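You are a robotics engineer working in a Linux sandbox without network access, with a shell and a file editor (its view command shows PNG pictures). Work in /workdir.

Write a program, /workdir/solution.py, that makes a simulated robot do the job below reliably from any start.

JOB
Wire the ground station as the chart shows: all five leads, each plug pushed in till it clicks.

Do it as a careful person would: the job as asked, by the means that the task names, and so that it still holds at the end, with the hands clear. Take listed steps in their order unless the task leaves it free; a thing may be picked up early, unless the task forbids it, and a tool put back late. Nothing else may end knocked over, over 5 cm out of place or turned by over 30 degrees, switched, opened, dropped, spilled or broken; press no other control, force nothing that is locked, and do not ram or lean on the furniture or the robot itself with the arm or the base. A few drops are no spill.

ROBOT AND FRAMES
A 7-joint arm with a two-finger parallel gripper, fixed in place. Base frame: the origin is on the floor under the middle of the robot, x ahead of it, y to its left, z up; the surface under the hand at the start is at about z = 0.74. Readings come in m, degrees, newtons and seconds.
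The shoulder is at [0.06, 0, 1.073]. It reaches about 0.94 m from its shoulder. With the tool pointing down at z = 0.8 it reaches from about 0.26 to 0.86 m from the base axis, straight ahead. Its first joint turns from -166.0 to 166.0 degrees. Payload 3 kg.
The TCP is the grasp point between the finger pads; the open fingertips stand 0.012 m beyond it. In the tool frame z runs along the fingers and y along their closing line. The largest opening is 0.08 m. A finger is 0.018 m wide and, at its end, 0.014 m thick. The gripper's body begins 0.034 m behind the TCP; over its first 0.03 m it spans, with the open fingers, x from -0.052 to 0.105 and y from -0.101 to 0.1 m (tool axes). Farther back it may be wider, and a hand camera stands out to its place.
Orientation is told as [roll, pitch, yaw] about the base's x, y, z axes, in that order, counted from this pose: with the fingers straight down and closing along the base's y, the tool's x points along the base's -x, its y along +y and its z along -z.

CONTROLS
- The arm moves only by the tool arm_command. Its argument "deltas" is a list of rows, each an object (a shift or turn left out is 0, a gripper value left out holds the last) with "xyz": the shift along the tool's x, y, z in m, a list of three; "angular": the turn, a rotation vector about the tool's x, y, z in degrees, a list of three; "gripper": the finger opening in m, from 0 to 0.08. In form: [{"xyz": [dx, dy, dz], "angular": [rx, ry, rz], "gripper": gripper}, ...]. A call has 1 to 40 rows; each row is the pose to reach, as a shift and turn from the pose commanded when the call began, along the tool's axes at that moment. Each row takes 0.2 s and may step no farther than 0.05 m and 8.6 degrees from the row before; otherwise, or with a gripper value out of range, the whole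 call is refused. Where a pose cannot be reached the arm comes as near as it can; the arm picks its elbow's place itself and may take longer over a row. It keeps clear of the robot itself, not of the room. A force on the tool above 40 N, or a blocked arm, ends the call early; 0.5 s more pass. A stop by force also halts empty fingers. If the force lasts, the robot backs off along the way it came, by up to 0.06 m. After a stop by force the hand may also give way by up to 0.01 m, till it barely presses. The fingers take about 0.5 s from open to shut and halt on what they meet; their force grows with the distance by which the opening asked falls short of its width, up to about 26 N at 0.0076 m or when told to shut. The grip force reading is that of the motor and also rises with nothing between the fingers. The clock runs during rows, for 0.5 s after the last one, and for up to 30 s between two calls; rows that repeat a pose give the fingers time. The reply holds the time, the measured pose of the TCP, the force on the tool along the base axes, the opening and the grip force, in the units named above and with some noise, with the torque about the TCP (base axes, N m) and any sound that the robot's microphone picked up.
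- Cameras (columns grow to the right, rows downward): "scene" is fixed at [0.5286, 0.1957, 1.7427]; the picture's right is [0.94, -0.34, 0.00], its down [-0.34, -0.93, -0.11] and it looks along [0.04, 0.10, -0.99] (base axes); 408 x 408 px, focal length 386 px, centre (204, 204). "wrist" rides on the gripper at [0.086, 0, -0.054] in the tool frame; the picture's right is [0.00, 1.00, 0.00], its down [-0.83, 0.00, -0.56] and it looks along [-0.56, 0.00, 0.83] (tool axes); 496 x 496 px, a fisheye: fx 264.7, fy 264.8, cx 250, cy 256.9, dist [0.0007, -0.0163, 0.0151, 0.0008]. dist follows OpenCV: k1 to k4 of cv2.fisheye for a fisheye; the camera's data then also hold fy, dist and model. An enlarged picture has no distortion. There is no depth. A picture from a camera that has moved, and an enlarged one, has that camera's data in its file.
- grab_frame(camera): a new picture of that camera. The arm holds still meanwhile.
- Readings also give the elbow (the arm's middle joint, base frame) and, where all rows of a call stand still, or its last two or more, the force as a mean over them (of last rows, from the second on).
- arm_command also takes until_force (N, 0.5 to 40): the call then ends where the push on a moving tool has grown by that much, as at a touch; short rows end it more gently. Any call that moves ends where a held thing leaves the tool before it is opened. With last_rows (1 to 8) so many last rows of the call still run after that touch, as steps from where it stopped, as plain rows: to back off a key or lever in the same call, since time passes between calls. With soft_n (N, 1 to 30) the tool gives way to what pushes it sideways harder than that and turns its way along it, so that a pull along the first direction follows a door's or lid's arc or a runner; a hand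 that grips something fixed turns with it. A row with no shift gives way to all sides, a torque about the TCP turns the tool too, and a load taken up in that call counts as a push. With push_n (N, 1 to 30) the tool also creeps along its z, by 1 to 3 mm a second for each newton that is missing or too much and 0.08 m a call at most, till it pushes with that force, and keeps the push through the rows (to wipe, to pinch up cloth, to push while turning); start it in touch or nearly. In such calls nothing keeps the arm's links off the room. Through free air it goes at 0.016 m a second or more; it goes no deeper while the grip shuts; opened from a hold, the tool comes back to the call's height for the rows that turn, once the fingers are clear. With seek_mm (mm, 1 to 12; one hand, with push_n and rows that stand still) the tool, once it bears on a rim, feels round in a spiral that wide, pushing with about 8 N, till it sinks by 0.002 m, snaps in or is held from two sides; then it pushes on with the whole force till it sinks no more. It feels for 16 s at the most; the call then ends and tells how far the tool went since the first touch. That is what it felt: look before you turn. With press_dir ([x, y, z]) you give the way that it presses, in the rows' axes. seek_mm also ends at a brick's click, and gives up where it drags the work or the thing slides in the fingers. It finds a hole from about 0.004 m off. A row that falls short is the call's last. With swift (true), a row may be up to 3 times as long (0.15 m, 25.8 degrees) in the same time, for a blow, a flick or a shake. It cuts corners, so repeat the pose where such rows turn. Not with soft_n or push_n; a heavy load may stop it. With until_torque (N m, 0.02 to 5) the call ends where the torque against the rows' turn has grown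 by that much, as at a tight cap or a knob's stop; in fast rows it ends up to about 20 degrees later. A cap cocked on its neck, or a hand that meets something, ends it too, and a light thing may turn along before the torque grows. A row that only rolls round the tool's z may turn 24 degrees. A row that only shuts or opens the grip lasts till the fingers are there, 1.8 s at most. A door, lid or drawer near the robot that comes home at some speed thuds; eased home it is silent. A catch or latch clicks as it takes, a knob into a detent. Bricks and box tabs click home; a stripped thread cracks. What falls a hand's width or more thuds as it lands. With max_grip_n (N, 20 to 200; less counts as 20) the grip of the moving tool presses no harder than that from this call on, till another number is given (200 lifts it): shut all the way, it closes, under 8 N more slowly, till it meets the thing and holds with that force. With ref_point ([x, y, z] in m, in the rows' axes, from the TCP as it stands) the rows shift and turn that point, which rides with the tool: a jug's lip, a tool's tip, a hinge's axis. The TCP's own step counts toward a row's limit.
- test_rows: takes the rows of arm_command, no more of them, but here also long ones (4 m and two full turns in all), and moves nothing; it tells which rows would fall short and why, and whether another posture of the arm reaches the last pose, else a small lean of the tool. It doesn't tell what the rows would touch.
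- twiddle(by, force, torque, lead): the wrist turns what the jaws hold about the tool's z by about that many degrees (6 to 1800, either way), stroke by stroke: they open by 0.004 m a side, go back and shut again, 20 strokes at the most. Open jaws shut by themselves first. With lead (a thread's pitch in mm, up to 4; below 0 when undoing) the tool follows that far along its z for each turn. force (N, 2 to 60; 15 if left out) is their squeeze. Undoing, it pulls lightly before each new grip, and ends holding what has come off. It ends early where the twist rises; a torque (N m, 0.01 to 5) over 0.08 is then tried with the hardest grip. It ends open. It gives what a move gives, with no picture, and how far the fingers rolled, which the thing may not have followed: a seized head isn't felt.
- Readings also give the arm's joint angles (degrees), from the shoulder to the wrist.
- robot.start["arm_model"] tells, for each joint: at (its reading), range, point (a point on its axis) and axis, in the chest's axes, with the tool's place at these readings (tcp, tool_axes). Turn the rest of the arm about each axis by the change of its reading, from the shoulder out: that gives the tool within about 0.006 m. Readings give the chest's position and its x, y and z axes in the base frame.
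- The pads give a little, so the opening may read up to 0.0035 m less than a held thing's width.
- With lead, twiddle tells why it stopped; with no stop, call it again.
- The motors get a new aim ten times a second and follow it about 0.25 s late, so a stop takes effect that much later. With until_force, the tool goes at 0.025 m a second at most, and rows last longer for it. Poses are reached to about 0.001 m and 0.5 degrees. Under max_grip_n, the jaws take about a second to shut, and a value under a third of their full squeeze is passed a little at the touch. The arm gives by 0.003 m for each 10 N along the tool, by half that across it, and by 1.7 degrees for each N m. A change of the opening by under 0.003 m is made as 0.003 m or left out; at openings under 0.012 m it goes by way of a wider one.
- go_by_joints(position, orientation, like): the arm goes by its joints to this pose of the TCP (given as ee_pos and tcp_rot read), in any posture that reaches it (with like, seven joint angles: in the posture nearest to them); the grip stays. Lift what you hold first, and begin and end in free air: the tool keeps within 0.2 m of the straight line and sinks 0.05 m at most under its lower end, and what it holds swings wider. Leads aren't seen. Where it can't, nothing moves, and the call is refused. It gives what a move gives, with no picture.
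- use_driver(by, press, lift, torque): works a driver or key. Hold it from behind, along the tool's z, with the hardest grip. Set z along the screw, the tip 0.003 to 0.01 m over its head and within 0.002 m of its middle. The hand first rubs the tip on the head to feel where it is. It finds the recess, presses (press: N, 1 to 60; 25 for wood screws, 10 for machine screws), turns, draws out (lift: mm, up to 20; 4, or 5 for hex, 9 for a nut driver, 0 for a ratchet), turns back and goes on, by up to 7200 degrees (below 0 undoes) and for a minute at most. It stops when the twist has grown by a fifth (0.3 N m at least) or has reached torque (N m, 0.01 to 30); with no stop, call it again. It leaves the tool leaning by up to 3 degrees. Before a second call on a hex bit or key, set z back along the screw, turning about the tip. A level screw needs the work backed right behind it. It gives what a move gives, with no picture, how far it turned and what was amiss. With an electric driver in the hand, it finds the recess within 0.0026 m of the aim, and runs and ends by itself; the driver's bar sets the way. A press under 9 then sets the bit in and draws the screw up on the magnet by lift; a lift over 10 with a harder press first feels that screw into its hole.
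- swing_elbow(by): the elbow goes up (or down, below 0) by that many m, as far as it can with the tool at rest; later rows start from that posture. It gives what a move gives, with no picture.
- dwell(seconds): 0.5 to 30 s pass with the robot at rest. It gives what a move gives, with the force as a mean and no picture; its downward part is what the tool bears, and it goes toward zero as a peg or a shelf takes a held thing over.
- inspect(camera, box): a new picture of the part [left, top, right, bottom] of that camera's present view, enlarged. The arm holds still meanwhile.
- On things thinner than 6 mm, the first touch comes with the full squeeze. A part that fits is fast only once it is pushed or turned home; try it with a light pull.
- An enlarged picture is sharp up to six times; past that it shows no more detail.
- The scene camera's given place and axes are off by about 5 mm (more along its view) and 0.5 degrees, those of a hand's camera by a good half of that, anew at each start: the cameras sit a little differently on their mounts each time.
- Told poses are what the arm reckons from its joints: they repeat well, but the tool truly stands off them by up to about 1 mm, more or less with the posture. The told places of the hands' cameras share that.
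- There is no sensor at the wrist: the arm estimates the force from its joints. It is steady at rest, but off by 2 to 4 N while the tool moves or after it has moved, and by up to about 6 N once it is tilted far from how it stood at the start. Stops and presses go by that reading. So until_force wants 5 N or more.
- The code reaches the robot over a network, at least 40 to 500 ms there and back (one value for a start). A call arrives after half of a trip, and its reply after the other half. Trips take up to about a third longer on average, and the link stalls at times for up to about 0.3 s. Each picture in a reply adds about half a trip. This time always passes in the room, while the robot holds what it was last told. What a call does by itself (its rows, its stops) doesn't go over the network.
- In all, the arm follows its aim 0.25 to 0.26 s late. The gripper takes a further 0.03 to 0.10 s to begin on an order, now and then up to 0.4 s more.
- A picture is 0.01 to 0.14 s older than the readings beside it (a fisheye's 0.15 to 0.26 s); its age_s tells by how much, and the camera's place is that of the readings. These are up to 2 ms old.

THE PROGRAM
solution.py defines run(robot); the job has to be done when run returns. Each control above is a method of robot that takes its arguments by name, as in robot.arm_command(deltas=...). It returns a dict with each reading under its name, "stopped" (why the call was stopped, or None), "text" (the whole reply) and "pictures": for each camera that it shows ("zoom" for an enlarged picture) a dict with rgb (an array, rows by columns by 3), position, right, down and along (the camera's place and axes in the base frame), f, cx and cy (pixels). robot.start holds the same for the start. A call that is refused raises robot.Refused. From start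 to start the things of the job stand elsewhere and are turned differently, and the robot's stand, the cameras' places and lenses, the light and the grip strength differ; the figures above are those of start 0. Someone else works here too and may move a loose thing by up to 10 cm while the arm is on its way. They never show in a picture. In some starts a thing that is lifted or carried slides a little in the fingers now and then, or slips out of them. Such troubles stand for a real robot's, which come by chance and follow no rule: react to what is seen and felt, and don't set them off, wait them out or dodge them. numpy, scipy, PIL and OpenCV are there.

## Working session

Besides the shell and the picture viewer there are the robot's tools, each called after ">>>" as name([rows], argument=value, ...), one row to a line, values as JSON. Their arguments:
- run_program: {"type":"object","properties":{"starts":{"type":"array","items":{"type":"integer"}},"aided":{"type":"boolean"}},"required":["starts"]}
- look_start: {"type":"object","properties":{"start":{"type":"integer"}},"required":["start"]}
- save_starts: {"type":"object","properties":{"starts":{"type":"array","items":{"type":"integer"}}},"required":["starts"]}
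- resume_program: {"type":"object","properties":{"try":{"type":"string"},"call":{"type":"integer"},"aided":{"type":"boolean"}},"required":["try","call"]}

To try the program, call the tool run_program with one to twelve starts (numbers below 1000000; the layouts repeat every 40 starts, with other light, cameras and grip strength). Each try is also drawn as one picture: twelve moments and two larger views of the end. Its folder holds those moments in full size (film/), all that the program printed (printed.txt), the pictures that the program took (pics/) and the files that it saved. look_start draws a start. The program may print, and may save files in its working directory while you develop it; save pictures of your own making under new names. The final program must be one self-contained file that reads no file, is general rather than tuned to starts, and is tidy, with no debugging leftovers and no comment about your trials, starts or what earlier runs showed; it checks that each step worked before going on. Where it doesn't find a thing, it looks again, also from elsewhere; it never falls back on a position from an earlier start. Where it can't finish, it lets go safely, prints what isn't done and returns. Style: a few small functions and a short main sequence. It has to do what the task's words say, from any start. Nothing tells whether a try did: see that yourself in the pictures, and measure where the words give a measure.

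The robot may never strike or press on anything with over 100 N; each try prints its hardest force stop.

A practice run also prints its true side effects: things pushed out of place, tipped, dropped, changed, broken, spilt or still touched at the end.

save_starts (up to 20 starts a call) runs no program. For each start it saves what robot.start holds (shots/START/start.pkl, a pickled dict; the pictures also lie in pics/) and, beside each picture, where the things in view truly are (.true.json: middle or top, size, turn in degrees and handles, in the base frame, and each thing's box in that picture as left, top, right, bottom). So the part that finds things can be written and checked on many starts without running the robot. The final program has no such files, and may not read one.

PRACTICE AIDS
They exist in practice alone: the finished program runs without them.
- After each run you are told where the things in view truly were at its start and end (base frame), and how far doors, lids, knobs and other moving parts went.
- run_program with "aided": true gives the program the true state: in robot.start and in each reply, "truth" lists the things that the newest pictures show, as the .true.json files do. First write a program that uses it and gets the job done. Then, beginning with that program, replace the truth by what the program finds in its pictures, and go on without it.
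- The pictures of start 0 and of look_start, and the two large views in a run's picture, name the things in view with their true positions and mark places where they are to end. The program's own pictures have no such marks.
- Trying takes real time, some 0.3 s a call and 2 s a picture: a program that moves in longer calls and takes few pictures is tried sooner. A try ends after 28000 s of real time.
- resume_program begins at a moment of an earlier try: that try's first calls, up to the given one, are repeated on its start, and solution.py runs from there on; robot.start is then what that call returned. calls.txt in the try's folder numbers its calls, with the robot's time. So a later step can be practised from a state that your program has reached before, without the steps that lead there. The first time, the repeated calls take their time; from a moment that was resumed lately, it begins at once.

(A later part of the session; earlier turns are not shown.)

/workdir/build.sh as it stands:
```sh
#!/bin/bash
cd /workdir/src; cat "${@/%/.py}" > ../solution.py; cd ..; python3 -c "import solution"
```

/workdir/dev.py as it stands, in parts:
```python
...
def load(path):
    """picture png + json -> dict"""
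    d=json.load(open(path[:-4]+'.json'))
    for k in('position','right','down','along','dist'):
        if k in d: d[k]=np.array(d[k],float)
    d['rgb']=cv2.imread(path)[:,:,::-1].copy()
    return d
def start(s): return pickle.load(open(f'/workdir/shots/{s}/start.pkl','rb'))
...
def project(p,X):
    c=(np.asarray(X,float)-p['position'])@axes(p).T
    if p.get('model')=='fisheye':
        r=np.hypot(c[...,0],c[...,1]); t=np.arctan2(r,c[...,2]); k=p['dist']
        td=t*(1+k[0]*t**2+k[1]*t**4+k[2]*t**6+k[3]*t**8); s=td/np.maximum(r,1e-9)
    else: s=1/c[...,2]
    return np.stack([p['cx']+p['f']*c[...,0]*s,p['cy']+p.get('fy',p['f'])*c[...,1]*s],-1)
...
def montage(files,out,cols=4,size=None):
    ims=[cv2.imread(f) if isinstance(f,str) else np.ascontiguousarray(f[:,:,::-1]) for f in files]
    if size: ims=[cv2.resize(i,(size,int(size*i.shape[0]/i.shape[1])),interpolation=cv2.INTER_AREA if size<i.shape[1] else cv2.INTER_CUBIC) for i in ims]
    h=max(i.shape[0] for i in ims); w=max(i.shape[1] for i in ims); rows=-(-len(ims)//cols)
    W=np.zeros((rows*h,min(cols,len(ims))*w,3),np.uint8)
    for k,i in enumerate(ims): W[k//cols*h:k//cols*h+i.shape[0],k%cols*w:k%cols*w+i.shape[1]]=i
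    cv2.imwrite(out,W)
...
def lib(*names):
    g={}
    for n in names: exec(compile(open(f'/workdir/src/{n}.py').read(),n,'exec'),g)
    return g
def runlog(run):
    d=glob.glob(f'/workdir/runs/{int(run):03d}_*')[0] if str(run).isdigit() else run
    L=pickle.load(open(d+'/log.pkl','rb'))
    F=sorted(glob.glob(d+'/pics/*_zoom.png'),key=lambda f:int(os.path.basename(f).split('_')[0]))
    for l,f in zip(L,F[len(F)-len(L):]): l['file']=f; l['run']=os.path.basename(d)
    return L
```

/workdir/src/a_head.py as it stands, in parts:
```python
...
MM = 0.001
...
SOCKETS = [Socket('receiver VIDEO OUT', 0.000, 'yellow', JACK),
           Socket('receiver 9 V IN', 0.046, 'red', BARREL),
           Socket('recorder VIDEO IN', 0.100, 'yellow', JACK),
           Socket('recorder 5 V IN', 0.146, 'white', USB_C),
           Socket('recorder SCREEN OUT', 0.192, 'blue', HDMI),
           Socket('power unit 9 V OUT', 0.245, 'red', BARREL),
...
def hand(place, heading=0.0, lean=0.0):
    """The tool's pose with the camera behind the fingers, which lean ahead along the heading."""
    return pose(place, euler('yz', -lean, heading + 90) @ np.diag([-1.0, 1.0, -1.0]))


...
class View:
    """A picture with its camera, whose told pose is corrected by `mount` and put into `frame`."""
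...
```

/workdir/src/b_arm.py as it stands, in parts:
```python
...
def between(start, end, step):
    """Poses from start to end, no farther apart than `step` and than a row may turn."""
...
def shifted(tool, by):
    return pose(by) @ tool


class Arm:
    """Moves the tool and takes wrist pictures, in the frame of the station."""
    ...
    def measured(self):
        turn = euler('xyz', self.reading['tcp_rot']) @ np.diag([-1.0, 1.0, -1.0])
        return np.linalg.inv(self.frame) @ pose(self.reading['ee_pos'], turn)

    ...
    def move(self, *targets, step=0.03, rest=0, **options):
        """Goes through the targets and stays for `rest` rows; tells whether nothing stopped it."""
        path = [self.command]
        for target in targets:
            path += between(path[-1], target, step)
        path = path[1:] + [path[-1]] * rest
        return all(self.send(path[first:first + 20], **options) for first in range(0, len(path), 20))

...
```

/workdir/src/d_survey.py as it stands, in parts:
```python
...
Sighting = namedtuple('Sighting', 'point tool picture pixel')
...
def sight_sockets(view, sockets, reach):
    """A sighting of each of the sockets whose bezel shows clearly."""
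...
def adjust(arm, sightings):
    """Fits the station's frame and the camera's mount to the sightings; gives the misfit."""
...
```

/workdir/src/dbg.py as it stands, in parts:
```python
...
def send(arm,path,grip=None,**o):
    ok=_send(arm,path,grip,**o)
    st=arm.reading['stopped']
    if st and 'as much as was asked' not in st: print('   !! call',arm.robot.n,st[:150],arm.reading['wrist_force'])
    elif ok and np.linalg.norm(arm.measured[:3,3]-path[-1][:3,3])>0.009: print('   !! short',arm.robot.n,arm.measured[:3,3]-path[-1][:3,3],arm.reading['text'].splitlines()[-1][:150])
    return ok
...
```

>>> run_program(starts=[12,14,17,30,37,10,3,36], aided=true)

```text
start 12: the program ran to its end; ended at 250 s after 137 calls; force stops 0; side effects: none; picture: runs/016_start12/film.png
truly, at the start (base frame, m): yellow lead middle [0.15, 0.542, 0.742]; yellow lead plug middle [0.22, 0.613, 0.745], turned -59.0 degrees; yellow lead plug middle [0.245, 0.572, 0.745], turned -59.0 degrees; red lead middle [0.202, 0.487, 0.742]; red lead plug middle [0.297, 0.557, 0.745], turned -65.0 degrees; red lead plug middle [0.317, 0.513, 0.745], turned -65.0 degrees; white lead middle [0.337, 0.393, 0.742]; white lead plug middle [0.394, 0.478, 0.744], turned -47.0 degrees; white lead plug middle [0.426, 0.443, 0.744], turned -47.0 degrees; blue lead middle [0.375, 0.296, 0.742]; blue lead plug middle [0.456, 0.381, 0.745], turned -55.0 degrees; blue lead plug middle [0.483, 0.342, 0.745], turned -55.0 degrees; black lead middle [0.413, 0.184, 0.742]; black lead plug middle [0.463, 0.267, 0.745], turned -45.0 degrees; black lead plug middle [0.497, 0.233, 0.745], turned -45.0 degrees; lithium cell middle [0.813, 0.085, 0.779], turned 135.0 degrees
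truly, at the end (base frame, m): yellow lead middle [0.15, 0.542, 0.742]; yellow lead plug middle [0.22, 0.613, 0.745], turned -59.0 degrees; yellow lead plug middle [0.245, 0.572, 0.745], turned -59.0 degrees; red lead middle [0.202, 0.487, 0.742]; red lead plug middle [0.297, 0.557, 0.745], turned -65.0 degrees; red lead plug middle [0.317, 0.513, 0.745], turned -65.0 degrees; white lead middle [0.337, 0.393, 0.742]; white lead plug middle [0.394, 0.478, 0.744], turned -47.0 degrees; white lead plug middle [0.426, 0.443, 0.744], turned -47.0 degrees; blue lead middle [0.375, 0.296, 0.742]; blue lead plug middle [0.456, 0.381, 0.745], turned -55.0 degrees; blue lead plug middle [0.483, 0.342, 0.745], turned -55.0 degrees; black lead middle [0.413, 0.184, 0.742]; black lead plug middle [0.463, 0.267, 0.745], turned -45.0 degrees; black lead plug middle [0.497, 0.233, 0.745], turned -45.0 degrees; lithium cell middle [0.813, 0.085, 0.779], turned 135.0 degrees
station False 35 0.62 z -1.3 mount [-3.4 -0.1 -0.4] [0.41 0.21 0.08]
real 154

start 14: the program ran to its end; ended at 140 s after 108 calls; force stops 1, the hardest at 40 N; side effects: none; picture: runs/016_start14/film.png
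truly, at the start (base frame, m): yellow lead middle [0.677, 0.116, 0.742]; yellow lead plug middle [0.776, 0.108, 0.745], turned -108.0 degrees; yellow lead plug middle [0.761, 0.063, 0.745], turned -108.0 degrees; red lead middle [0.593, -0.029, 0.742]; red lead plug middle [0.705, 0.007, 0.745], turned -84.0 degrees; red lead plug middle [0.71, -0.041, 0.745], turned -85.0 degrees; white lead middle [0.66, -0.123, 0.742]; white lead plug middle [0.756, -0.09, 0.744], turned -84.0 degrees; white lead plug middle [0.76, -0.137, 0.744], turned -84.0 degrees; blue lead middle [0.65, -0.241, 0.744]; blue lead plug middle [0.759, -0.209, 0.745], turned -77.0 degrees; blue lead plug middle [0.769, -0.256, 0.745], turned -77.0 degrees; black lead middle [0.545, -0.27, 0.742]; black lead plug middle [0.642, -0.276, 0.745], turned -108.0 degrees; black lead plug middle [0.628, -0.322, 0.745], turned -108.0 degrees
truly, at the end (base frame, m): yellow lead middle [0.677, 0.116, 0.742]; yellow lead plug middle [0.776, 0.108, 0.745], turned -108.0 degrees; yellow lead plug middle [0.761, 0.063, 0.745], turned -108.0 degrees; red lead middle [0.593, -0.029, 0.742]; red lead plug middle [0.705, 0.007, 0.745], turned -84.0 degrees; red lead plug middle [0.71, -0.041, 0.745], turned -85.0 degrees; white lead middle [0.66, -0.123, 0.742]; white lead plug middle [0.756, -0.09, 0.744], turned -84.0 degrees; white lead plug middle [0.76, -0.137, 0.744], turned -84.0 degrees; blue lead middle [0.65, -0.241, 0.744]; blue lead plug middle [0.759, -0.209, 0.745], turned -77.0 degrees; blue lead plug middle [0.769, -0.256, 0.745], turned -77.0 degrees; black lead middle [0.545, -0.27, 0.742]; black lead plug middle [0.642, -0.276, 0.745], turned -108.0 degrees; black lead plug middle [0.628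, -0.322, 0.745], turned -108.0 degrees; lithium cell middle [0.785, -0.665, 0.779], turned 90.0 degrees
station True 35 0.47 z -2.2 mount [-3.1 -1.7  2.3] [ 0.43  0.75 -0.12]
   !! short 87 [-0.0218  0.0029 -0.0159] chest axes: [[1.0, -0.0001, 0.0], [0.0001, 1.0, -0.0001], [0.0, 0.0001, 1.0]]
   !! short 89 [-0.0218  0.0134 -0.0169] chest axes: [[1.0, 0.0002, 0.0], [-0.0002, 1.0, 0.0], [0.0, 0.0, 1.0]]
   !! short 91 [-0.0209  0.024  -0.0169] chest axes: [[1.0, 0.0002, 0.0], [-0.0002, 1.0, 0.0], [0.0, 0.0, 1.0]]
   !! short 93 [-0.0205  0.0335 -0.0171] chest axes: [[1.0, 0.0002, 0.0], [-0.0002, 1.0, 0.0], [0.0, 0.0, 1.0]]
   !! short 95 [-0.0204  0.0445 -0.017 ] chest axes: [[1.0, 0.0001, 0.0], [-0.0001, 1.0, 0.0], [0.0, 0.0, 1.0]]
   !! short 97 [-0.0183  0.0517 -0.0162] chest axes: [[1.0, 0.0, 0.0], [0.0, 1.0, 0.0], [0.0, 0.0, 1.0]]
   !! call 99 stopped in row 3: the force on the tool passed its limit at 40 N (the readings are from after the stop); the commanded pose is now the measured one [-9.4, -1.6, 2.3]
real 109

start 17: the program ran to its end; ended at 210 s after 137 calls; force stops 0; side effects: none; picture: runs/016_start17/film.png
truly, at the start (base frame, m): yellow lead middle [0.252, 0.553, 0.742]; yellow lead plug middle [0.306, 0.637, 0.745], turned -47.0 degrees; yellow lead plug middle [0.339, 0.602, 0.745], turned -47.0 degrees; red lead middle [0.286, 0.448, 0.742]; red lead plug middle [0.377, 0.523, 0.745], turned -63.0 degrees; red lead plug middle [0.399, 0.48, 0.745], turned -63.0 degrees; white lead middle [0.378, 0.359, 0.742]; white lead plug middle [0.424, 0.45, 0.744], turned -40.0 degrees; white lead plug middle [0.46, 0.418, 0.744], turned -40.0 degrees; blue lead middle [0.504, 0.264, 0.745]; blue lead plug middle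 [0.523, 0.376, 0.745], turned -16.0 degrees; blue lead plug middle [0.569, 0.363, 0.745], turned -16.0 degrees; black lead middle [0.487, 0.197, 0.742]; black lead plug middle [0.549, 0.273, 0.745], turned -53.0 degrees; black lead plug middle [0.578, 0.235, 0.745], turned -53.0 degrees
truly, at the end (base frame, m): yellow lead middle [0.252, 0.553, 0.742]; yellow lead plug middle [0.306, 0.637, 0.745], turned -47.0 degrees; yellow lead plug middle [0.339, 0.602, 0.745], turned -47.0 degrees; red lead middle [0.286, 0.448, 0.742]; red lead plug middle [0.377, 0.523, 0.745], turned -63.0 degrees; red lead plug middle [0.399, 0.48, 0.745], turned -63.0 degrees; white lead middle [0.378, 0.359, 0.742]; white lead plug middle [0.424, 0.45, 0.744], turned -40.0 degrees; white lead plug middle [0.46, 0.418, 0.744], turned -40.0 degrees; blue lead middle [0.504, 0.264, 0.745]; blue lead plug middle [0.523, 0.376, 0.745], turned -16.0 degrees; blue lead plug middle [0.569, 0.363, 0.745], turned -16.0 degrees; black lead middle [0.487, 0.197, 0.742]; black lead plug middle [0.549, 0.273, 0.745], turned -53.0 degrees; black lead plug middle [0.578, 0.235, 0.745], turned -53.0 degrees; lithium cell middle [0.884, 0.085, 0.779], turned 135.0 degrees
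station False 35 0.91 z -1.0 mount [0.7 2.4 5.2] [ 0.59 -0.35  0.39]
real 149

start 30: the program ran to its end; ended at 208 s after 138 calls; force stops 0; side effects: none; picture: runs/016_start30/film.png
truly, at the start (base frame, m): yellow lead middle [0.257, 0.412, 0.742]; yellow lead plug middle [0.303, 0.5, 0.745], turned -42.0 degrees; yellow lead plug middle [0.339, 0.468, 0.745], turned -42.0 degrees; red lead middle [0.353, 0.407, 0.743]; red lead plug middle [0.379, 0.521, 0.745], turned -24.0 degrees; red lead plug middle [0.422, 0.503, 0.745], turned -25.0 degrees; white lead middle [0.38, 0.402, 0.743]; white lead plug middle [0.455, 0.469, 0.745], turned -61.0 degrees; white lead plug middle [0.478, 0.429, 0.744], turned -61.0 degrees; blue lead middle [0.504, 0.219, 0.743]; blue lead plug middle [0.502, 0.336, 0.745], turned -12.0 degrees; blue lead plug middle [0.549, 0.327, 0.745], turned -10.0 degrees; black lead middle [0.503, 0.188, 0.745]; black lead plug middle [0.554, 0.273, 0.746], turned -45.0 degrees; black lead plug middle [0.596, 0.226, 0.745], turned -56.0 degrees
truly, at the end (base frame, m): yellow lead middle [0.257, 0.412, 0.742]; yellow lead plug middle [0.303, 0.5, 0.745], turned -42.0 degrees; yellow lead plug middle [0.339, 0.468, 0.745], turned -42.0 degrees; red lead middle [0.353, 0.407, 0.743]; red lead plug middle [0.379, 0.521, 0.745], turned -24.0 degrees; red lead plug middle [0.422, 0.503, 0.745], turned -25.0 degrees; white lead middle [0.38, 0.402, 0.743]; white lead plug middle [0.455, 0.469, 0.745], turned -61.0 degrees; white lead plug middle [0.478, 0.429, 0.744], turned -61.0 degrees; blue lead middle [0.504, 0.219, 0.743]; blue lead plug middle [0.502, 0.336, 0.745], turned -12.0 degrees; blue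 lead plug middle [0.549, 0.327, 0.745], turned -10.0 degrees; black lead middle [0.503, 0.188, 0.745]; black lead plug middle [0.554, 0.273, 0.746], turned -45.0 degrees; black lead plug middle [0.596, 0.226, 0.745], turned -56.0 degrees; lithium cell middle [0.884, 0.085, 0.779], turned 135.0 degrees
station False 35 0.53 z -1.6 mount [-1.8  1.1  2.2] [ 0.58  0.52 -0.26]
real 145

start 37: the program ran to its end; ended at 199 s after 138 calls; force stops 0; side effects: none; picture: runs/016_start37/film.png
truly, at the start (base frame, m): yellow lead middle [0.272, 0.527, 0.742]; yellow lead plug middle [0.346, 0.594, 0.745], turned -62.0 degrees; yellow lead plug middle [0.368, 0.551, 0.745], turned -62.0 degrees; red lead middle [0.4, 0.386, 0.744]; red lead plug middle [0.43, 0.506, 0.745], turned -21.0 degrees; red lead plug middle [0.469, 0.474, 0.745], turned -21.0 degrees; white lead middle [0.419, 0.382, 0.744]; white lead plug middle [0.503, 0.439, 0.745], turned -70.0 degrees; white lead plug middle [0.519, 0.393, 0.744], turned -68.0 degrees; blue lead middle [0.503, 0.341, 0.745]; blue lead plug middle [0.581, 0.425, 0.745], turned -54.0 degrees; blue lead plug middle [0.609, 0.386, 0.745], turned -54.0 degrees; black lead middle [0.508, 0.258, 0.742]; black lead plug middle [0.565, 0.337, 0.745], turned -50.0 degrees; black lead plug middle [0.596, 0.301, 0.745], turned -50.0 degrees
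truly, at the end (base frame, m): yellow lead middle [0.272, 0.527, 0.742]; yellow lead plug middle [0.346, 0.594, 0.745], turned -62.0 degrees; yellow lead plug middle [0.368, 0.551, 0.745], turned -62.0 degrees; red lead middle [0.4, 0.386, 0.744]; red lead plug middle [0.43, 0.506, 0.745], turned -21.0 degrees; red lead plug middle [0.469, 0.474, 0.745], turned -21.0 degrees; white lead middle [0.419, 0.382, 0.744]; white lead plug middle [0.503, 0.439, 0.745], turned -70.0 degrees; white lead plug middle [0.519, 0.393, 0.744], turned -68.0 degrees; blue lead middle [0.503, 0.341, 0.745]; blue lead plug middle [0.581, 0.425, 0.745], turned -54.0 degrees; blue lead plug middle [0.609, 0.386, 0.745], turned -54.0 degrees; black lead middle [0.508, 0.258, 0.742]; black lead plug middle [0.565, 0.337, 0.745], turned -50.0 degrees; black lead plug middle [0.596, 0.301, 0.745], turned -50.0 degrees; wiring chart middle [0.73, 0.691, 0.888], turned -46.0 degrees
station False 35 0.85 z -0.1 mount [-1.1  1.7  1.5] [0.74 0.02 0.12]
real 140

start 10: the program ran to its end; ended at 179 s after 138 calls; force stops 0; side effects: none; picture: runs/016_start10/film.png
truly, at the start (base frame, m): yellow lead middle [0.306, 0.451, 0.742]; yellow lead plug middle [0.361, 0.534, 0.745], turned -47.0 degrees; yellow lead plug middle [0.393, 0.499, 0.745], turned -47.0 degrees; red lead middle [0.383, 0.407, 0.742]; red lead plug middle [0.474, 0.482, 0.745], turned -62.0 degrees; red lead plug middle [0.496, 0.439, 0.745], turned -62.0 degrees; white lead middle [0.443, 0.317, 0.742]; white lead plug middle [0.521, 0.384, 0.744], turned -63.0 degrees; white lead plug middle [0.542, 0.341, 0.744], turned -63.0 degrees; blue lead middle [0.548, 0.223, 0.744]; blue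 lead plug middle [0.605, 0.321, 0.745], turned -39.0 degrees; blue lead plug middle [0.642, 0.291, 0.745], turned -39.0 degrees; black lead middle [0.508, 0.181, 0.742]; black lead plug middle [0.556, 0.266, 0.745], turned -43.0 degrees; black lead plug middle [0.591, 0.234, 0.745], turned -43.0 degrees
truly, at the end (base frame, m): yellow lead middle [0.306, 0.451, 0.742]; yellow lead plug middle [0.361, 0.534, 0.745], turned -47.0 degrees; yellow lead plug middle [0.393, 0.499, 0.745], turned -47.0 degrees; red lead middle [0.383, 0.407, 0.742]; red lead plug middle [0.474, 0.482, 0.745], turned -62.0 degrees; red lead plug middle [0.496, 0.439, 0.745], turned -62.0 degrees; white lead middle [0.443, 0.317, 0.742]; white lead plug middle [0.521, 0.384, 0.744], turned -63.0 degrees; white lead plug middle [0.542, 0.341, 0.744], turned -63.0 degrees; blue lead middle [0.548, 0.223, 0.744]; blue lead plug middle [0.605, 0.321, 0.745], turned -39.0 degrees; blue lead plug middle [0.642, 0.291, 0.745], turned -39.0 degrees; black lead middle [0.508, 0.181, 0.742]; black lead plug middle [0.556, 0.266, 0.745], turned -43.0 degrees; black lead plug middle [0.591, 0.234, 0.745], turned -43.0 degrees; lithium cell middle [0.955, 0.014, 0.779], turned 135.0 degrees
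 [[1.0, 0.0, 0.0], [0.0, 1.0, 0.0], [0.0, 0.0, 1.0]]
   !! short 96 [ 0.0183  0.0063 -0.003 ] chest axes: [[1.0, 0.0, 0.0], [0.0, 1.0, 0.0], [0.0, 0.0, 1.0]]
   !! short 98 [ 0.0183  0.0063 -0.003 ] chest axes: [[1.0, 0.0, 0.0], [0.0, 1.0, 0.0], [0.0, 0.0, 1.0]]
   !! short 99 [ 0.0187  0.0061 -0.0034] chest axes: [[1.0, 0.0, 0.0], [0.0, 1.0, 0.0], [0.0, 0.0, 1.0]]
   !! short 101 [ 0.0195  0.0079 -0.0029] chest axes: [[1.0, 0.0, 0.0], [0.0, 1.0, 0.0], [0.0, 0.0, 1.0]]
   !! short 103 [0.014  0.0042 0.0045] chest axes: [[1.0, -0.0001, 0.0], [0.0001, 1.0, 0.0], [0.0, 0.0, 1.0]]
   !! short 105 [0.0592 0.0041 0.0045] chest axes: [[1.0, 0.0, 0.0], [0.0, 1.0, 0.0], [0.0, 0.0, 1.0]]
   !! short 107 [-0.0967  0.0201  0.006 ] chest axes: [[1.0, 0.0, 0.0], [0.0, 1.0, 0.0], [0.0, 0.0, 1.0]]
   !! short 109 [-0.0973  0.0195  0.0054] chest axes: [[1.0, 0.0, 0.0], [0.0, 1.0, 0.0], [0.0, 0.0, 1.0]]
   !! short 111 [-0.0966  0.012  -0.0022] chest axes: [[1.0, 0.0, 0.0], [0.0, 1.0, 0.0], [0.0, 0.0, 1.0]]
   !! short 113 [-0.0974  0.0136 -0.0024] chest axes: [[1.0, 0.0, 0.0], [0.0, 1.0, 0.0], [0.0, 0.0, 1.0]]
   !! short 115 [-0.0971  0.0148 -0.0003] chest axes: [[1.0, 0.0, 0.0], [0.0, 1.0, 0.0], [0.0, 0.0, 1.0]]
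station False 31 0.89 z -0.6 mount [ 1.2  1.  -1.6] [ 0.91 -0.05  0.24]
   !! short 117 [-0.0945  0.0014 -0.0085] chest axes: [[1.0, 0.0, 0.0], [0.0, 1.0, 0.0], [0.0, 0.0, 1.0]]
   !! short 119 [-0.0944  0.0047 -0.0037] chest axes: [[1.0, 0.0001, 0.0], [-0.0001, 1.0, 0.0], [0.0, 0.0, 1.0]]
   !! short 121 [-0.0939  0.0082  0.0018] chest axes: [[1.0, 0.0001, 0.0], [-0.0001, 1.0, 0.0], [0.0, 0.0, 1.0]]
   !! short 123 [0.0262 0.0081 0.0018] chest axes: [[1.0, 0.0, 0.0], [0.0, 1.0, 0.0], [0.0, 0.0, 1.0]]
   !! short 125 [0.1462 0.0081 0.0018] chest axes: [[1.0, 0.0, 0.0], [0.0, 1.0, 0.0], [0.0, 0.0, 1.0]]
   !! short 127 [ 0.2002 -0.0019  0.0718] chest axes: [[1.0, 0.0, 0.0], [0.0, 1.0, 0.0], [0.0, 0.0, 1.0]]
   !! short 129 [ 0.1995 -0.0056  0.0667] chest axes: [[1.0, -0.0001, 0.0], [0.0001, 1.0, 0.0], [0.0, 0.0, 1.0]]
   !! short 131 [ 0.1998 -0.0091  0.0611] chest axes: [[1.0, -0.0001, 0.0], [0.0001, 1.0, 0.0], [0.0, 0.0, 1.0]]
   !! short 133 [ 0.1991 -0.0123  0.0564] chest axes: [[1.0, -0.0001, 0.0], [0.0001, 1.0, 0.0], [0.0, 0.0, 1.0]]
   !! short 135 [ 0.1983 -0.0129  0.0526] chest axes: [[1.0, 0.0, 0.0], [0.0, 1.0, 0.0], [0.0, 0.0, 1.0]]
   !! short 137 [ 0.1983 -0.0159  0.049 ] chest axes: [[1.0, -0.0001, 0.0], [0.0001, 1.0, 0.0], [0.0, 0.0, 1.0]]
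real 138

start 3: the program ran to its end; ended at 196 s after 136 calls; force stops 0; side effects: none; picture: runs/016_start3/film.png
truly, at the start (base frame, m): yellow lead middle [0.209, 0.56, 0.742]; yellow lead plug middle [0.275, 0.634, 0.745], turned -56.0 degrees; yellow lead plug middle [0.302, 0.594, 0.745], turned -56.0 degrees; red lead middle [0.24, 0.465, 0.742]; red lead plug middle [0.319, 0.552, 0.745], turned -54.0 degrees; red lead plug middle [0.347, 0.513, 0.745], turned -54.0 degrees; white lead middle [0.345, 0.393, 0.742]; white lead plug middle [0.375, 0.488, 0.744], turned -27.0 degrees; white lead plug middle [0.417, 0.466, 0.744], turned -27.0 degrees; blue lead middle [0.405, 0.325, 0.754]; blue lead plug middle [0.475, 0.412, 0.745], turned -61.0 degrees; blue lead plug middle [0.498, 0.37, 0.745], turned -61.0 degrees; black lead middle [0.311, 0.293, 0.743]; black lead plug middle [0.379, 0.363, 0.745], turned -57.0 degrees; black lead plug middle [0.405, 0.322, 0.746], turned -60.0 degrees
truly, at the end (base frame, m): yellow lead middle [0.209, 0.56, 0.742]; yellow lead plug middle [0.275, 0.634, 0.745], turned -56.0 degrees; yellow lead plug middle [0.302, 0.594, 0.745], turned -56.0 degrees; red lead middle [0.24, 0.465, 0.742]; red lead plug middle [0.319, 0.552, 0.745], turned -54.0 degrees; red lead plug middle [0.347, 0.513, 0.745], turned -54.0 degrees; white lead middle [0.345, 0.393, 0.742]; white lead plug middle [0.375, 0.488, 0.744], turned -27.0 degrees; white lead plug middle [0.417, 0.466, 0.744], turned -27.0 degrees; blue lead middle [0.405, 0.325, 0.754]; blue lead plug middle [0.475, 0.412, 0.745], turned -61.0 degrees; blue lead plug middle [0.498, 0.37, 0.745], turned -61.0 degrees; black lead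 middle [0.311, 0.293, 0.743]; black lead plug middle [0.379, 0.363, 0.745], turned -57.0 degrees; black lead plug middle [0.405, 0.322, 0.746], turned -60.0 degrees; wiring chart middle [0.689, 0.652, 0.888], turned -57.0 degrees
station False 35 0.79 z -0.5 mount [ 1.5  3.7 -1.8] [ 1.18 -0.23 -0.24]
real 141

start 36: the program ran to its end; ended at 193 s after 138 calls; force stops 0; side effects: none; picture: runs/016_start36/film.png
truly, at the start (base frame, m): yellow lead middle [0.215, 0.511, 0.744]; yellow lead plug middle [0.242, 0.607, 0.745], turned -28.0 degrees; yellow lead plug middle [0.274, 0.587, 0.746], turned -25.0 degrees; red lead middle [0.261, 0.519, 0.742]; red lead plug middle [0.358, 0.588, 0.745], turned -67.0 degrees; red lead plug middle [0.376, 0.543, 0.745], turned -65.0 degrees; white lead middle [0.396, 0.396, 0.742]; white lead plug middle [0.415, 0.493, 0.744], turned -28.0 degrees; white lead plug middle [0.462, 0.477, 0.744], turned -25.0 degrees; blue lead middle [0.444, 0.298, 0.742]; blue lead plug middle [0.501, 0.4, 0.745], turned -41.0 degrees; blue lead plug middle [0.537, 0.369, 0.745], turned -41.0 degrees; black lead middle [0.346, 0.319, 0.744]; black lead plug middle [0.407, 0.394, 0.746], turned -51.0 degrees; black lead plug middle [0.437, 0.357, 0.745], turned -55.0 degrees
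truly, at the end (base frame, m): yellow lead middle [0.215, 0.511, 0.744]; yellow lead plug middle [0.242, 0.607, 0.745], turned -28.0 degrees; yellow lead plug middle [0.274, 0.587, 0.746], turned -25.0 degrees; red lead middle [0.261, 0.519, 0.742]; red lead plug middle [0.358, 0.588, 0.745], turned -67.0 degrees; red lead plug middle [0.376, 0.543, 0.745], turned -65.0 degrees; white lead middle [0.396, 0.396, 0.742]; white lead plug middle [0.415, 0.493, 0.744], turned -28.0 degrees; white lead plug middle [0.462, 0.477, 0.744], turned -25.0 degrees; blue lead middle [0.444, 0.298, 0.742]; blue lead plug middle [0.501, 0.4, 0.745], turned -41.0 degrees; blue lead plug middle [0.537, 0.369, 0.745], turned -41.0 degrees; black lead middle [0.346, 0.319, 0.744]; black lead plug middle [0.407, 0.394, 0.746], turned -51.0 degrees; black lead plug middle [0.437, 0.357, 0.745], turned -55.0 degrees; lithium cell middle [0.916, 0.188, 0.779], turned 135.0 degrees
   !! short 101 [ 0.118  -0.0007 -0.0009] chest axes: [[1.0, 0.0001, 0.0], [-0.0001, 1.0, 0.0], [0.0, 0.0, 1.0]]
   !! short 103 [ 0.0997 -0.0059  0.021 ] chest axes: [[1.0, 0.0, 0.0], [0.0, 1.0, 0.0], [0.0, 0.0, 1.0]]
   !! short 105 [ 0.1463 -0.0065  0.0212] chest axes: [[1.0, 0.0, 0.0], [0.0, 1.0, 0.0], [0.0, 0.0, 1.0]]
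   !! short 107 [0.1269 0.0694 0.0476] chest axes: [[1.0, 0.0, 0.0], [0.0, 1.0, 0.0], [0.0, 0.0, 1.0]]
   !! short 109 [0.1237 0.0838 0.0522] chest axes: [[1.0, 0.0, 0.0], [0.0, 1.0, 0.0], [0.0, 0.0, 1.0]]
   !! short 111 [0.1103 0.1369 0.0701] chest axes: [[1.0, 0.0, 0.0], [0.0, 1.0, 0.0], [0.0, 0.0, 1.0]]
   !! short 113 [0.1052 0.1534 0.0771] chest axes: [[1.0, 0.0, 0.0], [0.0, 1.0, 0.0], [0.0, 0.0, 1.0]]
   !! short 115 [0.1103 0.1335 0.0698] chest axes: [[1.0, 0.0, 0.0], [0.0, 1.0, 0.0], [0.0, 0.0, 1.0]]
station False 24 0.25 z 0.2 mount [-1.   1.7  1.9] [ 0.4  -0.14 -0.08]
   !! short 117 [0.0592 0.1532 0.0337] chest axes: [[1.0, -0.0001, 0.0], [0.0001, 1.0, 0.0], [0.0, 0.0, 1.0]]
   !! short 119 [0.0635 0.1222 0.0247] chest axes: [[1.0, 0.0001, 0.0], [-0.0001, 1.0, 0.0], [0.0, 0.0, 1.0]]
   !! short 121 [0.0695 0.0919 0.0146] chest axes: [[1.0, 0.0001, 0.0], [-0.0001, 1.0, 0.0], [0.0, 0.0, 1.0]]
   !! short 123 [0.1899 0.092  0.0147] chest axes: [[1.0, 0.0, 0.0], [0.0, 1.0, 0.0], [0.0, 0.0, 1.0]]
   !! short 125 [0.308  0.0911 0.0149] chest axes: [[1.0, 0.0, 0.0], [0.0, 1.0, 0.0], [0.0, 0.0, 1.0]]
   !! short 127 [0.3495 0.0853 0.0835] chest axes: [[1.0, 0.0, 0.0], [0.0, 1.0, 0.0001], [0.0, -0.0001, 1.0]]
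   !! short 129 [0.3468 0.1102 0.0916] chest axes: [[1.0, -0.0001, 0.0], [0.0001, 1.0, 0.0], [0.0, 0.0, 1.0]]
   !! short 131 [0.3421 0.1349 0.1015] chest axes: [[1.0, -0.0001, 0.0], [0.0001, 1.0, 0.0], [0.0, 0.0, 1.0]]
   !! short 133 [0.2782 0.1441 0.1045] chest axes: [[1.0, 0.0, 0.0], [0.0, 1.0, 0.0], [0.0, 0.0, 1.0]]
   !! short 135 [0.2888 0.1416 0.0827] chest axes: [[1.0, 0.0, 0.0], [0.0, 1.0, 0.0], [0.0, 0.0, 1.0]]
   !! short 137 [0.2851 0.1662 0.0911] chest axes: [[1.0, -0.0001, 0.0], [0.0001, 1.0, 0.0], [0.0, 0.0, 1.0]]
real 139
```

```bash
cd /workdir; ls runs/016_start14; sed -n 84,101p runs/016_start14/calls.txt | cut -c1-260; head -20 runs/016_start10/printed.txt | cut -c1-100;  head -5 runs/016_start36/printed.txt | cut -c1-100
```

```text
calls.txt
film
film.png
log.pkl
pics
printed.txt
sight.pkl
solution.py
84 120.0 s inspect
85 122.5 s arm_command
86 122.6 s inspect
87 124.4 s arm_command
88 124.5 s inspect
89 126.1 s arm_command
90 126.2 s inspect
91 127.6 s arm_command
92 127.6 s inspect
93 129.0 s arm_command
94 129.1 s inspect
95 130.6 s arm_command
96 130.7 s inspect
97 132.2 s arm_command
98 132.3 s inspect
99 133.5 s arm_command
100 133.5 s inspect
101 135.3 s arm_command
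   !! short 87 [ 0.0145  0.0103 -0.0038] chest axes: [[1.0, 0.0001, 0.0], [-0.0001, 1.0, 0.0], [0.0,
   !! short 90 [ 0.018   0.0067 -0.0028] chest axes: [[1.0, 0.0, 0.0], [0.0, 1.0, -0.0001], [0.0, 0.
   !! short 91 [ 0.0185  0.0059 -0.0033] chest axes: [[1.0, 0.0, 0.0], [0.0, 1.0, 0.0], [0.0, 0.0, 1
   !! short 93 [ 0.0183  0.0064 -0.0032] chest axes: [[1.0, 0.0, 0.0], [0.0, 1.0, 0.0], [0.0, 0.0, 1
   !! short 94 [ 0.0182  0.0064 -0.003 ] chest axes: [[1.0, 0.0, 0.0], [0.0, 1.0, 0.0], [0.0, 0.0, 1
   !! short 96 [ 0.0183  0.0063 -0.003 ] chest axes: [[1.0, 0.0, 0.0], [0.0, 1.0, 0.0], [0.0, 0.0, 1
   !! short 98 [ 0.0183  0.0063 -0.003 ] chest axes: [[1.0, 0.0, 0.0], [0.0, 1.0, 0.0], [0.0, 0.0, 1
   !! short 99 [ 0.0187  0.0061 -0.0034] chest axes: [[1.0, 0.0, 0.0], [0.0, 1.0, 0.0], [0.0, 0.0, 1
   !! short 101 [ 0.0195  0.0079 -0.0029] chest axes: [[1.0, 0.0, 0.0], [0.0, 1.0, 0.0], [0.0, 0.0, 
   !! short 103 [0.014  0.0042 0.0045] chest axes: [[1.0, -0.0001, 0.0], [0.0001, 1.0, 0.0], [0.0, 0
   !! short 105 [0.0592 0.0041 0.0045] chest axes: [[1.0, 0.0, 0.0], [0.0, 1.0, 0.0], [0.0, 0.0, 1.0
   !! short 107 [-0.0967  0.0201  0.006 ] chest axes: [[1.0, 0.0, 0.0], [0.0, 1.0, 0.0], [0.0, 0.0, 
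   !! short 109 [-0.0973  0.0195  0.0054] chest axes: [[1.0, 0.0, 0.0], [0.0, 1.0, 0.0], [0.0, 0.0, 
   !! short 111 [-0.0966  0.012  -0.0022] chest axes: [[1.0, 0.0, 0.0], [0.0, 1.0, 0.0], [0.0, 0.0, 
   !! short 113 [-0.0974  0.0136 -0.0024] chest axes: [[1.0, 0.0, 0.0], [0.0, 1.0, 0.0], [0.0, 0.0, 
   !! short 115 [-0.0971  0.0148 -0.0003] chest axes: [[1.0, 0.0, 0.0], [0.0, 1.0, 0.0], [0.0, 0.0, 
station False 31 0.89 z -0.6 mount [ 1.2  1.  -1.6] [ 0.91 -0.05  0.24]
   !! short 117 [-0.0945  0.0014 -0.0085] chest axes: [[1.0, 0.0, 0.0], [0.0, 1.0, 0.0], [0.0, 0.0, 
   !! short 119 [-0.0944  0.0047 -0.0037] chest axes: [[1.0, 0.0001, 0.0], [-0.0001, 1.0, 0.0], [0.0
   !! short 121 [-0.0939  0.0082  0.0018] chest axes: [[1.0, 0.0001, 0.0], [-0.0001, 1.0, 0.0], [0.0
   !! short 101 [ 0.118  -0.0007 -0.0009] chest axes: [[1.0, 0.0001, 0.0], [-0.0001, 1.0, 0.0], [0.0
   !! short 103 [ 0.0997 -0.0059  0.021 ] chest axes: [[1.0, 0.0, 0.0], [0.0, 1.0, 0.0], [0.0, 0.0, 
   !! short 105 [ 0.1463 -0.0065  0.0212] chest axes: [[1.0, 0.0, 0.0], [0.0, 1.0, 0.0], [0.0, 0.0, 
   !! short 107 [0.1269 0.0694 0.0476] chest axes: [[1.0, 0.0, 0.0], [0.0, 1.0, 0.0], [0.0, 0.0, 1.0
   !! short 109 [0.1237 0.0838 0.0522] chest axes: [[1.0, 0.0, 0.0], [0.0, 1.0, 0.0], [0.0, 0.0, 1.0
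```

```bash
cd /workdir; cat > tmp/cal.py <<'E'
from dev import *
g=lib('a_head','b_arm','c_station','d_survey'); globals().update({k:v for k,v in g.items() if k not in('project',)})
class A:
    def set_frame(s,f): s.frame=f
for s in (12,14,17,30,37,10,3):
    d=f'/workdir/runs/016_start{s}'
    S=[Sighting(*x) for x in pickle.load(open(d+'/sight.pkl','rb'))]; L=runlog(d)
    a=A(); a.frame=L[-1]['frame']
    so=[x for x in S if x.tool is None]; fi=[x for x in S if x.tool is not None]
    e=adjust(a,so); out=[]
    for p,t,pic,px in fi:
        v=View(pic,t,a.mount)
        r=least_squares(lambda x:v.project(p+(0,x[0]*MM,x[1]*MM))-px,[0,0]).x
        out.append(r.round(2).tolist())
    print(s,'%.2f'%(e*1e3),'z %.1f'%((a.frame[2,3]-.74)*1e3),(a.mount[:3,3]*1e3).round(1),out)
E
./py tmp/cal.py
```

```text
12 0.09 z -0.4 [-2.2 -0.8 -1.2] [[0.28, -0.43], [1.75, -0.12], [0.05, -0.28], [2.06, -0.07]]
14 0.12 z -1.2 [-0.6 -2.3  1.6] [[1.07, -0.43], [2.14, -0.23], [0.81, -0.42], [2.39, -0.21]]
17 0.15 z -0.3 [-0.1  1.   4.4] [[-2.53, 0.27], [0.27, 0.3], [-2.28, 0.39], [0.27, 0.42]]
30 0.11 z -0.6 [1.2 0.4 1.5] [[1.46, -0.32], [2.56, -0.34], [1.25, -0.29], [2.91, -0.42]]
37 0.20 z -0.1 [-0.4 -0.8  1.1] [[-0.69, 1.89], [2.47, 1.48], [-0.31, 1.22], [2.28, 1.7]]
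10 0.46 z -1.1 [ 0.  -1.7 -2.2] [[-1.93, 1.84], [1.3, 2.01], [-1.56, 1.99], [1.08, 1.87]]
3 0.24 z -1.2 [ 1.2 -0.7 -1.8] [[-2.47, 2.79], [1.41, 3.57], [-2.0, 3.11], [0.98, 3.24]]
```

```bash
cd /workdir; cat > src/t3.py <<'E'
def run(robot):
    arm=Arm(robot); start=arm.measured
    r=robot.inspect(camera='wrist',box=[100,100,300,300]); print(list(r.keys())); print(r['text'][:600])
    arm.move(hand((0.7,0.2,0.95),-90,0))
    arm.send(between(arm.command,hand((0.95,0.2,0.95),-90,0),0.03))
    print(arm.reading['stopped'],arm.reading['text'])
    arm.send([arm.command]); print(arm.reading['text'][:300])
    m=arm.measured
    arm.command=m; arm.move(shifted(m,(-0.1,0,0))); print(arm.measured[:3,3]-arm.command[:3,3])
    print(robot.start['arm_model'])
E
./build.sh a_head b_arm t3; ./py - <<'E'
from dev import *
fs=[]
for s in (12,17,10,3):
    L=runlog(f'/workdir/runs/016_start{s}')
    fs+=[l['file'] for l in L if l['tag']=='sight_fingers'][-2:]
    print([l['gap'] for l in L if l['tag']=='sight_fingers'])
montage(fs,'tmp/m.png',4,400)
E
```

```text
[0.06, 0.0199, 0.06, 0.0199, 0.06, 0.0199, 0.06, 0.0199]
[0.0598, 0.0199, 0.0595, 0.0196, 0.0595, 0.0196, 0.0598, 0.0199]
[0.0599, 0.02, 0.0599, 0.02, 0.0599, 0.02, 0.0599, 0.02]
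[0.0599, 0.02, 0.0594, 0.0194, 0.0597, 0.0197, 0.0599, 0.02]
```

>>> run_program(starts=[0])

```text
start 0: the program ran to its end; ended at 8 s after 5 calls; force stops 0; side effects: none; picture: runs/017_start0/film.png
truly, at the start (base frame, m): yellow lead middle [0.363, 0.388, 0.742]; yellow lead plug middle [0.383, 0.485, 0.745], turned -25.0 degrees; yellow lead plug middle [0.426, 0.465, 0.745], turned -25.0 degrees; red lead middle [0.412, 0.339, 0.742]; red lead plug middle [0.488, 0.431, 0.745], turned -51.0 degrees; red lead plug middle [0.514, 0.392, 0.745], turned -52.0 degrees; white lead middle [0.477, 0.303, 0.742]; white lead plug middle [0.551, 0.374, 0.744], turned -59.0 degrees; white lead plug middle [0.573, 0.331, 0.744], turned -61.0 degrees; blue lead middle [0.577, 0.18, 0.742]; blue lead plug middle [0.63, 0.285, 0.745], turned -38.0 degrees; blue lead plug middle [0.667, 0.255, 0.745], turned -38.0 degrees; black lead middle [0.644, 0.098, 0.742]; black lead plug middle [0.64, 0.195, 0.745], turned -11.0 degrees; black lead plug middle [0.687, 0.186, 0.745], turned -11.0 degrees
truly, at the end (base frame, m): yellow lead middle [0.363, 0.388, 0.742]; yellow lead plug middle [0.383, 0.485, 0.745], turned -25.0 degrees; yellow lead plug middle [0.426, 0.465, 0.745], turned -25.0 degrees; red lead middle [0.412, 0.339, 0.742]; red lead plug middle [0.488, 0.431, 0.745], turned -51.0 degrees; red lead plug middle [0.514, 0.392, 0.745], turned -52.0 degrees; white lead middle [0.477, 0.303, 0.742]; white lead plug middle [0.551, 0.374, 0.744], turned -59.0 degrees; white lead plug middle [0.573, 0.331, 0.744], turned -61.0 degrees; blue lead middle [0.577, 0.18, 0.742]; blue lead plug middle [0.63, 0.285, 0.745], turned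 -38.0 degrees; blue lead plug middle [0.667, 0.255, 0.745], turned -38.0 degrees; black lead middle [0.644, 0.098, 0.742]; black lead plug middle [0.64, 0.195, 0.745], turned -11.0 degrees; black lead plug middle [0.687, 0.186, 0.745], turned -11.0 degrees; lithium cell middle [0.99, -0.021, 0.779], turned 135.0 degrees
['stopped', 'text', '1.95 times; it has an f, cx and cy of its own', 'pictures']
1.95 times; it has an f, cx and cy of its own
None t: 5.2
ee_pos: [0.8373, 0.1996, 0.9499]
tcp_rot: [0.0, 0.0, 0.0]
wrist_force: [0.0, 0.9, 1.9]
wrist_torque: [-0.07, -0.15, -0.11]
finger_gap: 0.0799
finger_force: 0.1
joint angles: [15.9, 68.3, -5.2, 27.5, 4.9, 84.3, 13.5]
elbow: [0.374, 0.0809, 1.113]
out of reach, approached as far as the arm can: row 6 (row 6: the arm is stretched; short by 0.029 m and 0.0 degrees)
joints allow a turn about the tool's z of: [110.0, -220.0]
chest position: [0.0, -0.0001, 1.0729]
chest axes: [[1.0, 0.0, 0.0], [0.0, 1.0, 0.0], [0.0, 0.0, 1.0]]
t: 6.0
ee_pos: [0.8373, 0.1996, 0.9498]
tcp_rot: [0.0, 0.0, 0.0]
wrist_force: [0.0, 0.8, 1.9]
mean force: [0.02, 0.88, 1.95]
wrist_torque: [-0.07, -0.14, -0.11]
finger_gap: 0.0799
finger_force: 0.0
joint angles: [15.9, 68.3, -5.2, 27.5, 4.8, 84.3, 13.5]
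elbow: [0.374, 0.0809, 1.113]
joints allow a t
[-0.0002 -0.0002  0.0003]
{'at': [36.22, -21.5, 0.69, 140.32, 0.32, 61.19, 36.72], 'range': [[-164.0, 164.0], [-99.0, 99.0], [-164.0, 164.0], [6.0, 174.0], [-164.0, 164.0], [-33.0, 179.0], [-209.0, 119.0]], 'point': [[0.06, 0.0, 0.0], [0.06, 0.0, 0.0], [-0.0335, -0.0684, 0.294], [0.0279, -0.0223, 0.3242], [0.3292, 0.203, 0.2114], [0.3292, 0.203, 0.2114], [0.3997, 0.2556, 0.1044]], 'axis': [[0.0, 0.0, 1.0], [-0.5908, 0.8068, 0.0], [-0.2957, -0.2166, 0.9304], [-0.5998, 0.8001, -0.0044], [0.7023, 0.5239, -0.482], [-0.5977, 0.8017, 0.0004], [-0.0003, 0.0003, -1.0]], 'slides': [False, False, False, False, False, False, False], 'tcp': [0.3997, 0.2556, 0.0044], 'tool_axes': [[-1.0, 0.0002, 0.0003], [0.0002, 1.0, 0.0003], [-0.0003, 0.0003, -1.0]]}
```

View /workdir/tmp/m.png

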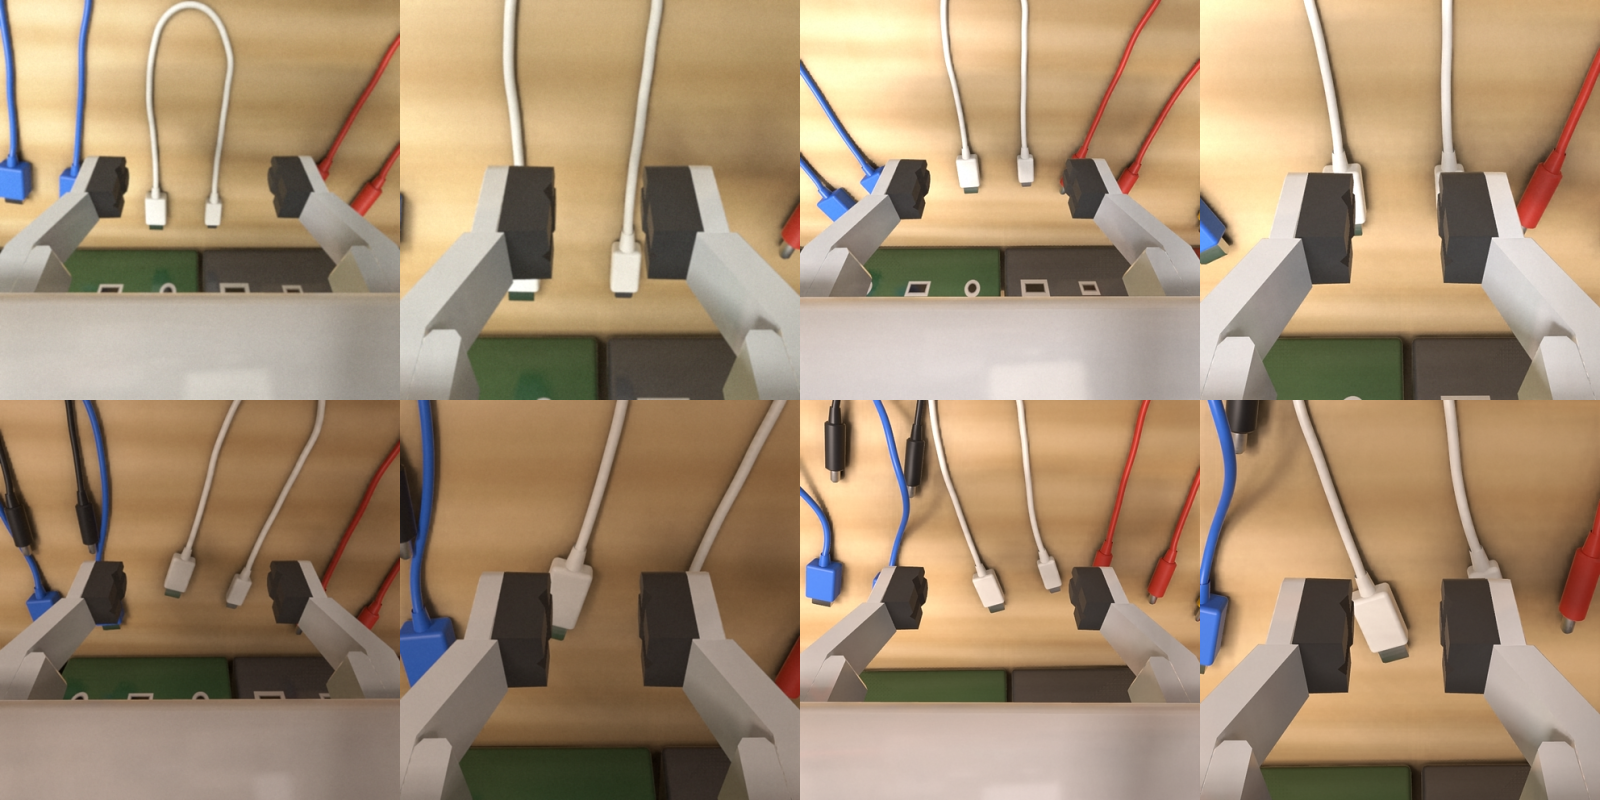

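```bash
cd /workdir; cat > tmp/cal2.py <<'E'
from dev import *
g=lib('a_head','b_arm','c_station','d_survey'); globals().update({k:v for k,v in g.items() if k not in('project',)})
class A:
    def set_frame(s,f): s.frame=f
for s in (12,37,10,3):
    d=f'/workdir/runs/016_start{s}'
    S=[Sighting(*x) for x in pickle.load(open(d+'/sight.pkl','rb'))]; L=runlog(d)
    fi=[x for x in S if x.tool is not None]
    print(s,'told cam in tool',[(np.linalg.inv(x.tool)@View(x.picture).camera)[:3,3].round(4).tolist() for x in fi[::2]])
    sv=[l for l in L if l['tag']=='survey']
    for k in range(0,len(sv),9):
        so=[]
        for l,x in zip(sv[k:k+9],(.225,.06,.06,.06,.19,.27,.39,.39,.39)):
            v=View(load(l['file']),l['frame'],l['mount'])
            so+=sight_sockets(v,[q for q in SOCKETS if abs(q.x-x)<0.09],0.02)
        a=A(); a.frame=sv[k+8]['frame']
        e=adjust(a,so); out=[]
        for p,t,pic,px in fi:
            v=View(pic,t,a.mount)
            r=least_squares(lambda x:v.project(p+(0,x[0]*MM,x[1]*MM))-px,[0,0]).x
            out.append(r)
        print('  ',len(so),'%.2f'%(e*1e3),'z %.1f'%((a.frame[2,3]-.74)*1e3),(a.mount[:3,3]*1e3).round(1),Rotation.from_matrix(a.mount[:3,:3]).as_rotvec(degrees=True).round(2),np.mean(out,0).round(2))
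E
./py tmp/cal2.py
```

```text
12 told cam in tool [[0.0861, 0.0015, -0.0533], [0.0861, 0.0015, -0.0533]]
   31 0.11 z -0.5 [-2.1 -0.9 -1.1] [ 0.06 -0.06  0.07] [ 1.1  -0.02]
   31 0.14 z -0.4 [-2.2 -0.8 -1.3] [ 0.06 -0.09  0.09] [ 0.98 -0.21]
   31 0.24 z -0.3 [-1.9 -1.  -1.3] [ 0.   -0.14  0.  ] [ 1.25 -0.03]
   31 0.09 z -0.4 [-2.2 -0.8 -1.2] [ 0.03 -0.04  0.08] [ 1.03 -0.22]
37 told cam in tool [[0.0875, 0.0011, -0.053], [0.0874, 0.0011, -0.0529]]
   31 0.19 z -0.4 [-0.8 -1.   1.1] [ 0.12 -0.12  0.04] [0.69 1.9 ]
   31 0.17 z -0.6 [-0.8 -1.1  1.4] [ 0.11 -0.    0.1 ] [0.85 2.1 ]
   31 0.12 z -0.5 [-0.7 -1.3  1.4] [ 0.09 -0.12  0.12] [0.72 2.27]
   31 0.20 z -0.1 [-0.4 -0.8  1.1] [ 0.1  -0.12  0.13] [0.94 1.57]
10 told cam in tool [[0.0873, 0.0004, -0.0531], [0.0873, 0.0004, -0.0531]]
   31 0.14 z -1.4 [ 0.6 -2.  -1.8] [0.1  0.15 0.11] [0.41 1.73]
   31 0.16 z -0.9 [ 0.4 -1.6 -2.2] [0.16 0.16 0.05] [0.24 1.2 ]
   31 0.15 z -1.2 [-0.2 -1.6 -2.2] [0.18 0.27 0.06] [-0.19  1.34]
   27 0.46 z -1.1 [ 0.  -1.7 -2.2] [0.42 0.13 0.15] [-0.28  1.93]
3 told cam in tool [[0.0879, -0.0006, -0.0528], [0.0879, -0.0006, -0.0529]]
   31 0.27 z -0.3 [ 2.  -0.3 -2.3] [ 0.06 -0.38 -0.26] [-0.06  2.35]
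   31 0.29 z -0.8 [ 1.7 -0.4 -1.8] [ 0.07 -0.32 -0.24] [-0.24  2.66]
   31 0.25 z -0.6 [ 1.5 -0.4 -1.9] [ 0.02 -0.25 -0.23] [-0.29  2.46]
   31 0.24 z -1.2 [ 1.2 -0.7 -1.8] [ 0.13 -0.23 -0.31] [-0.52  3.18]
```

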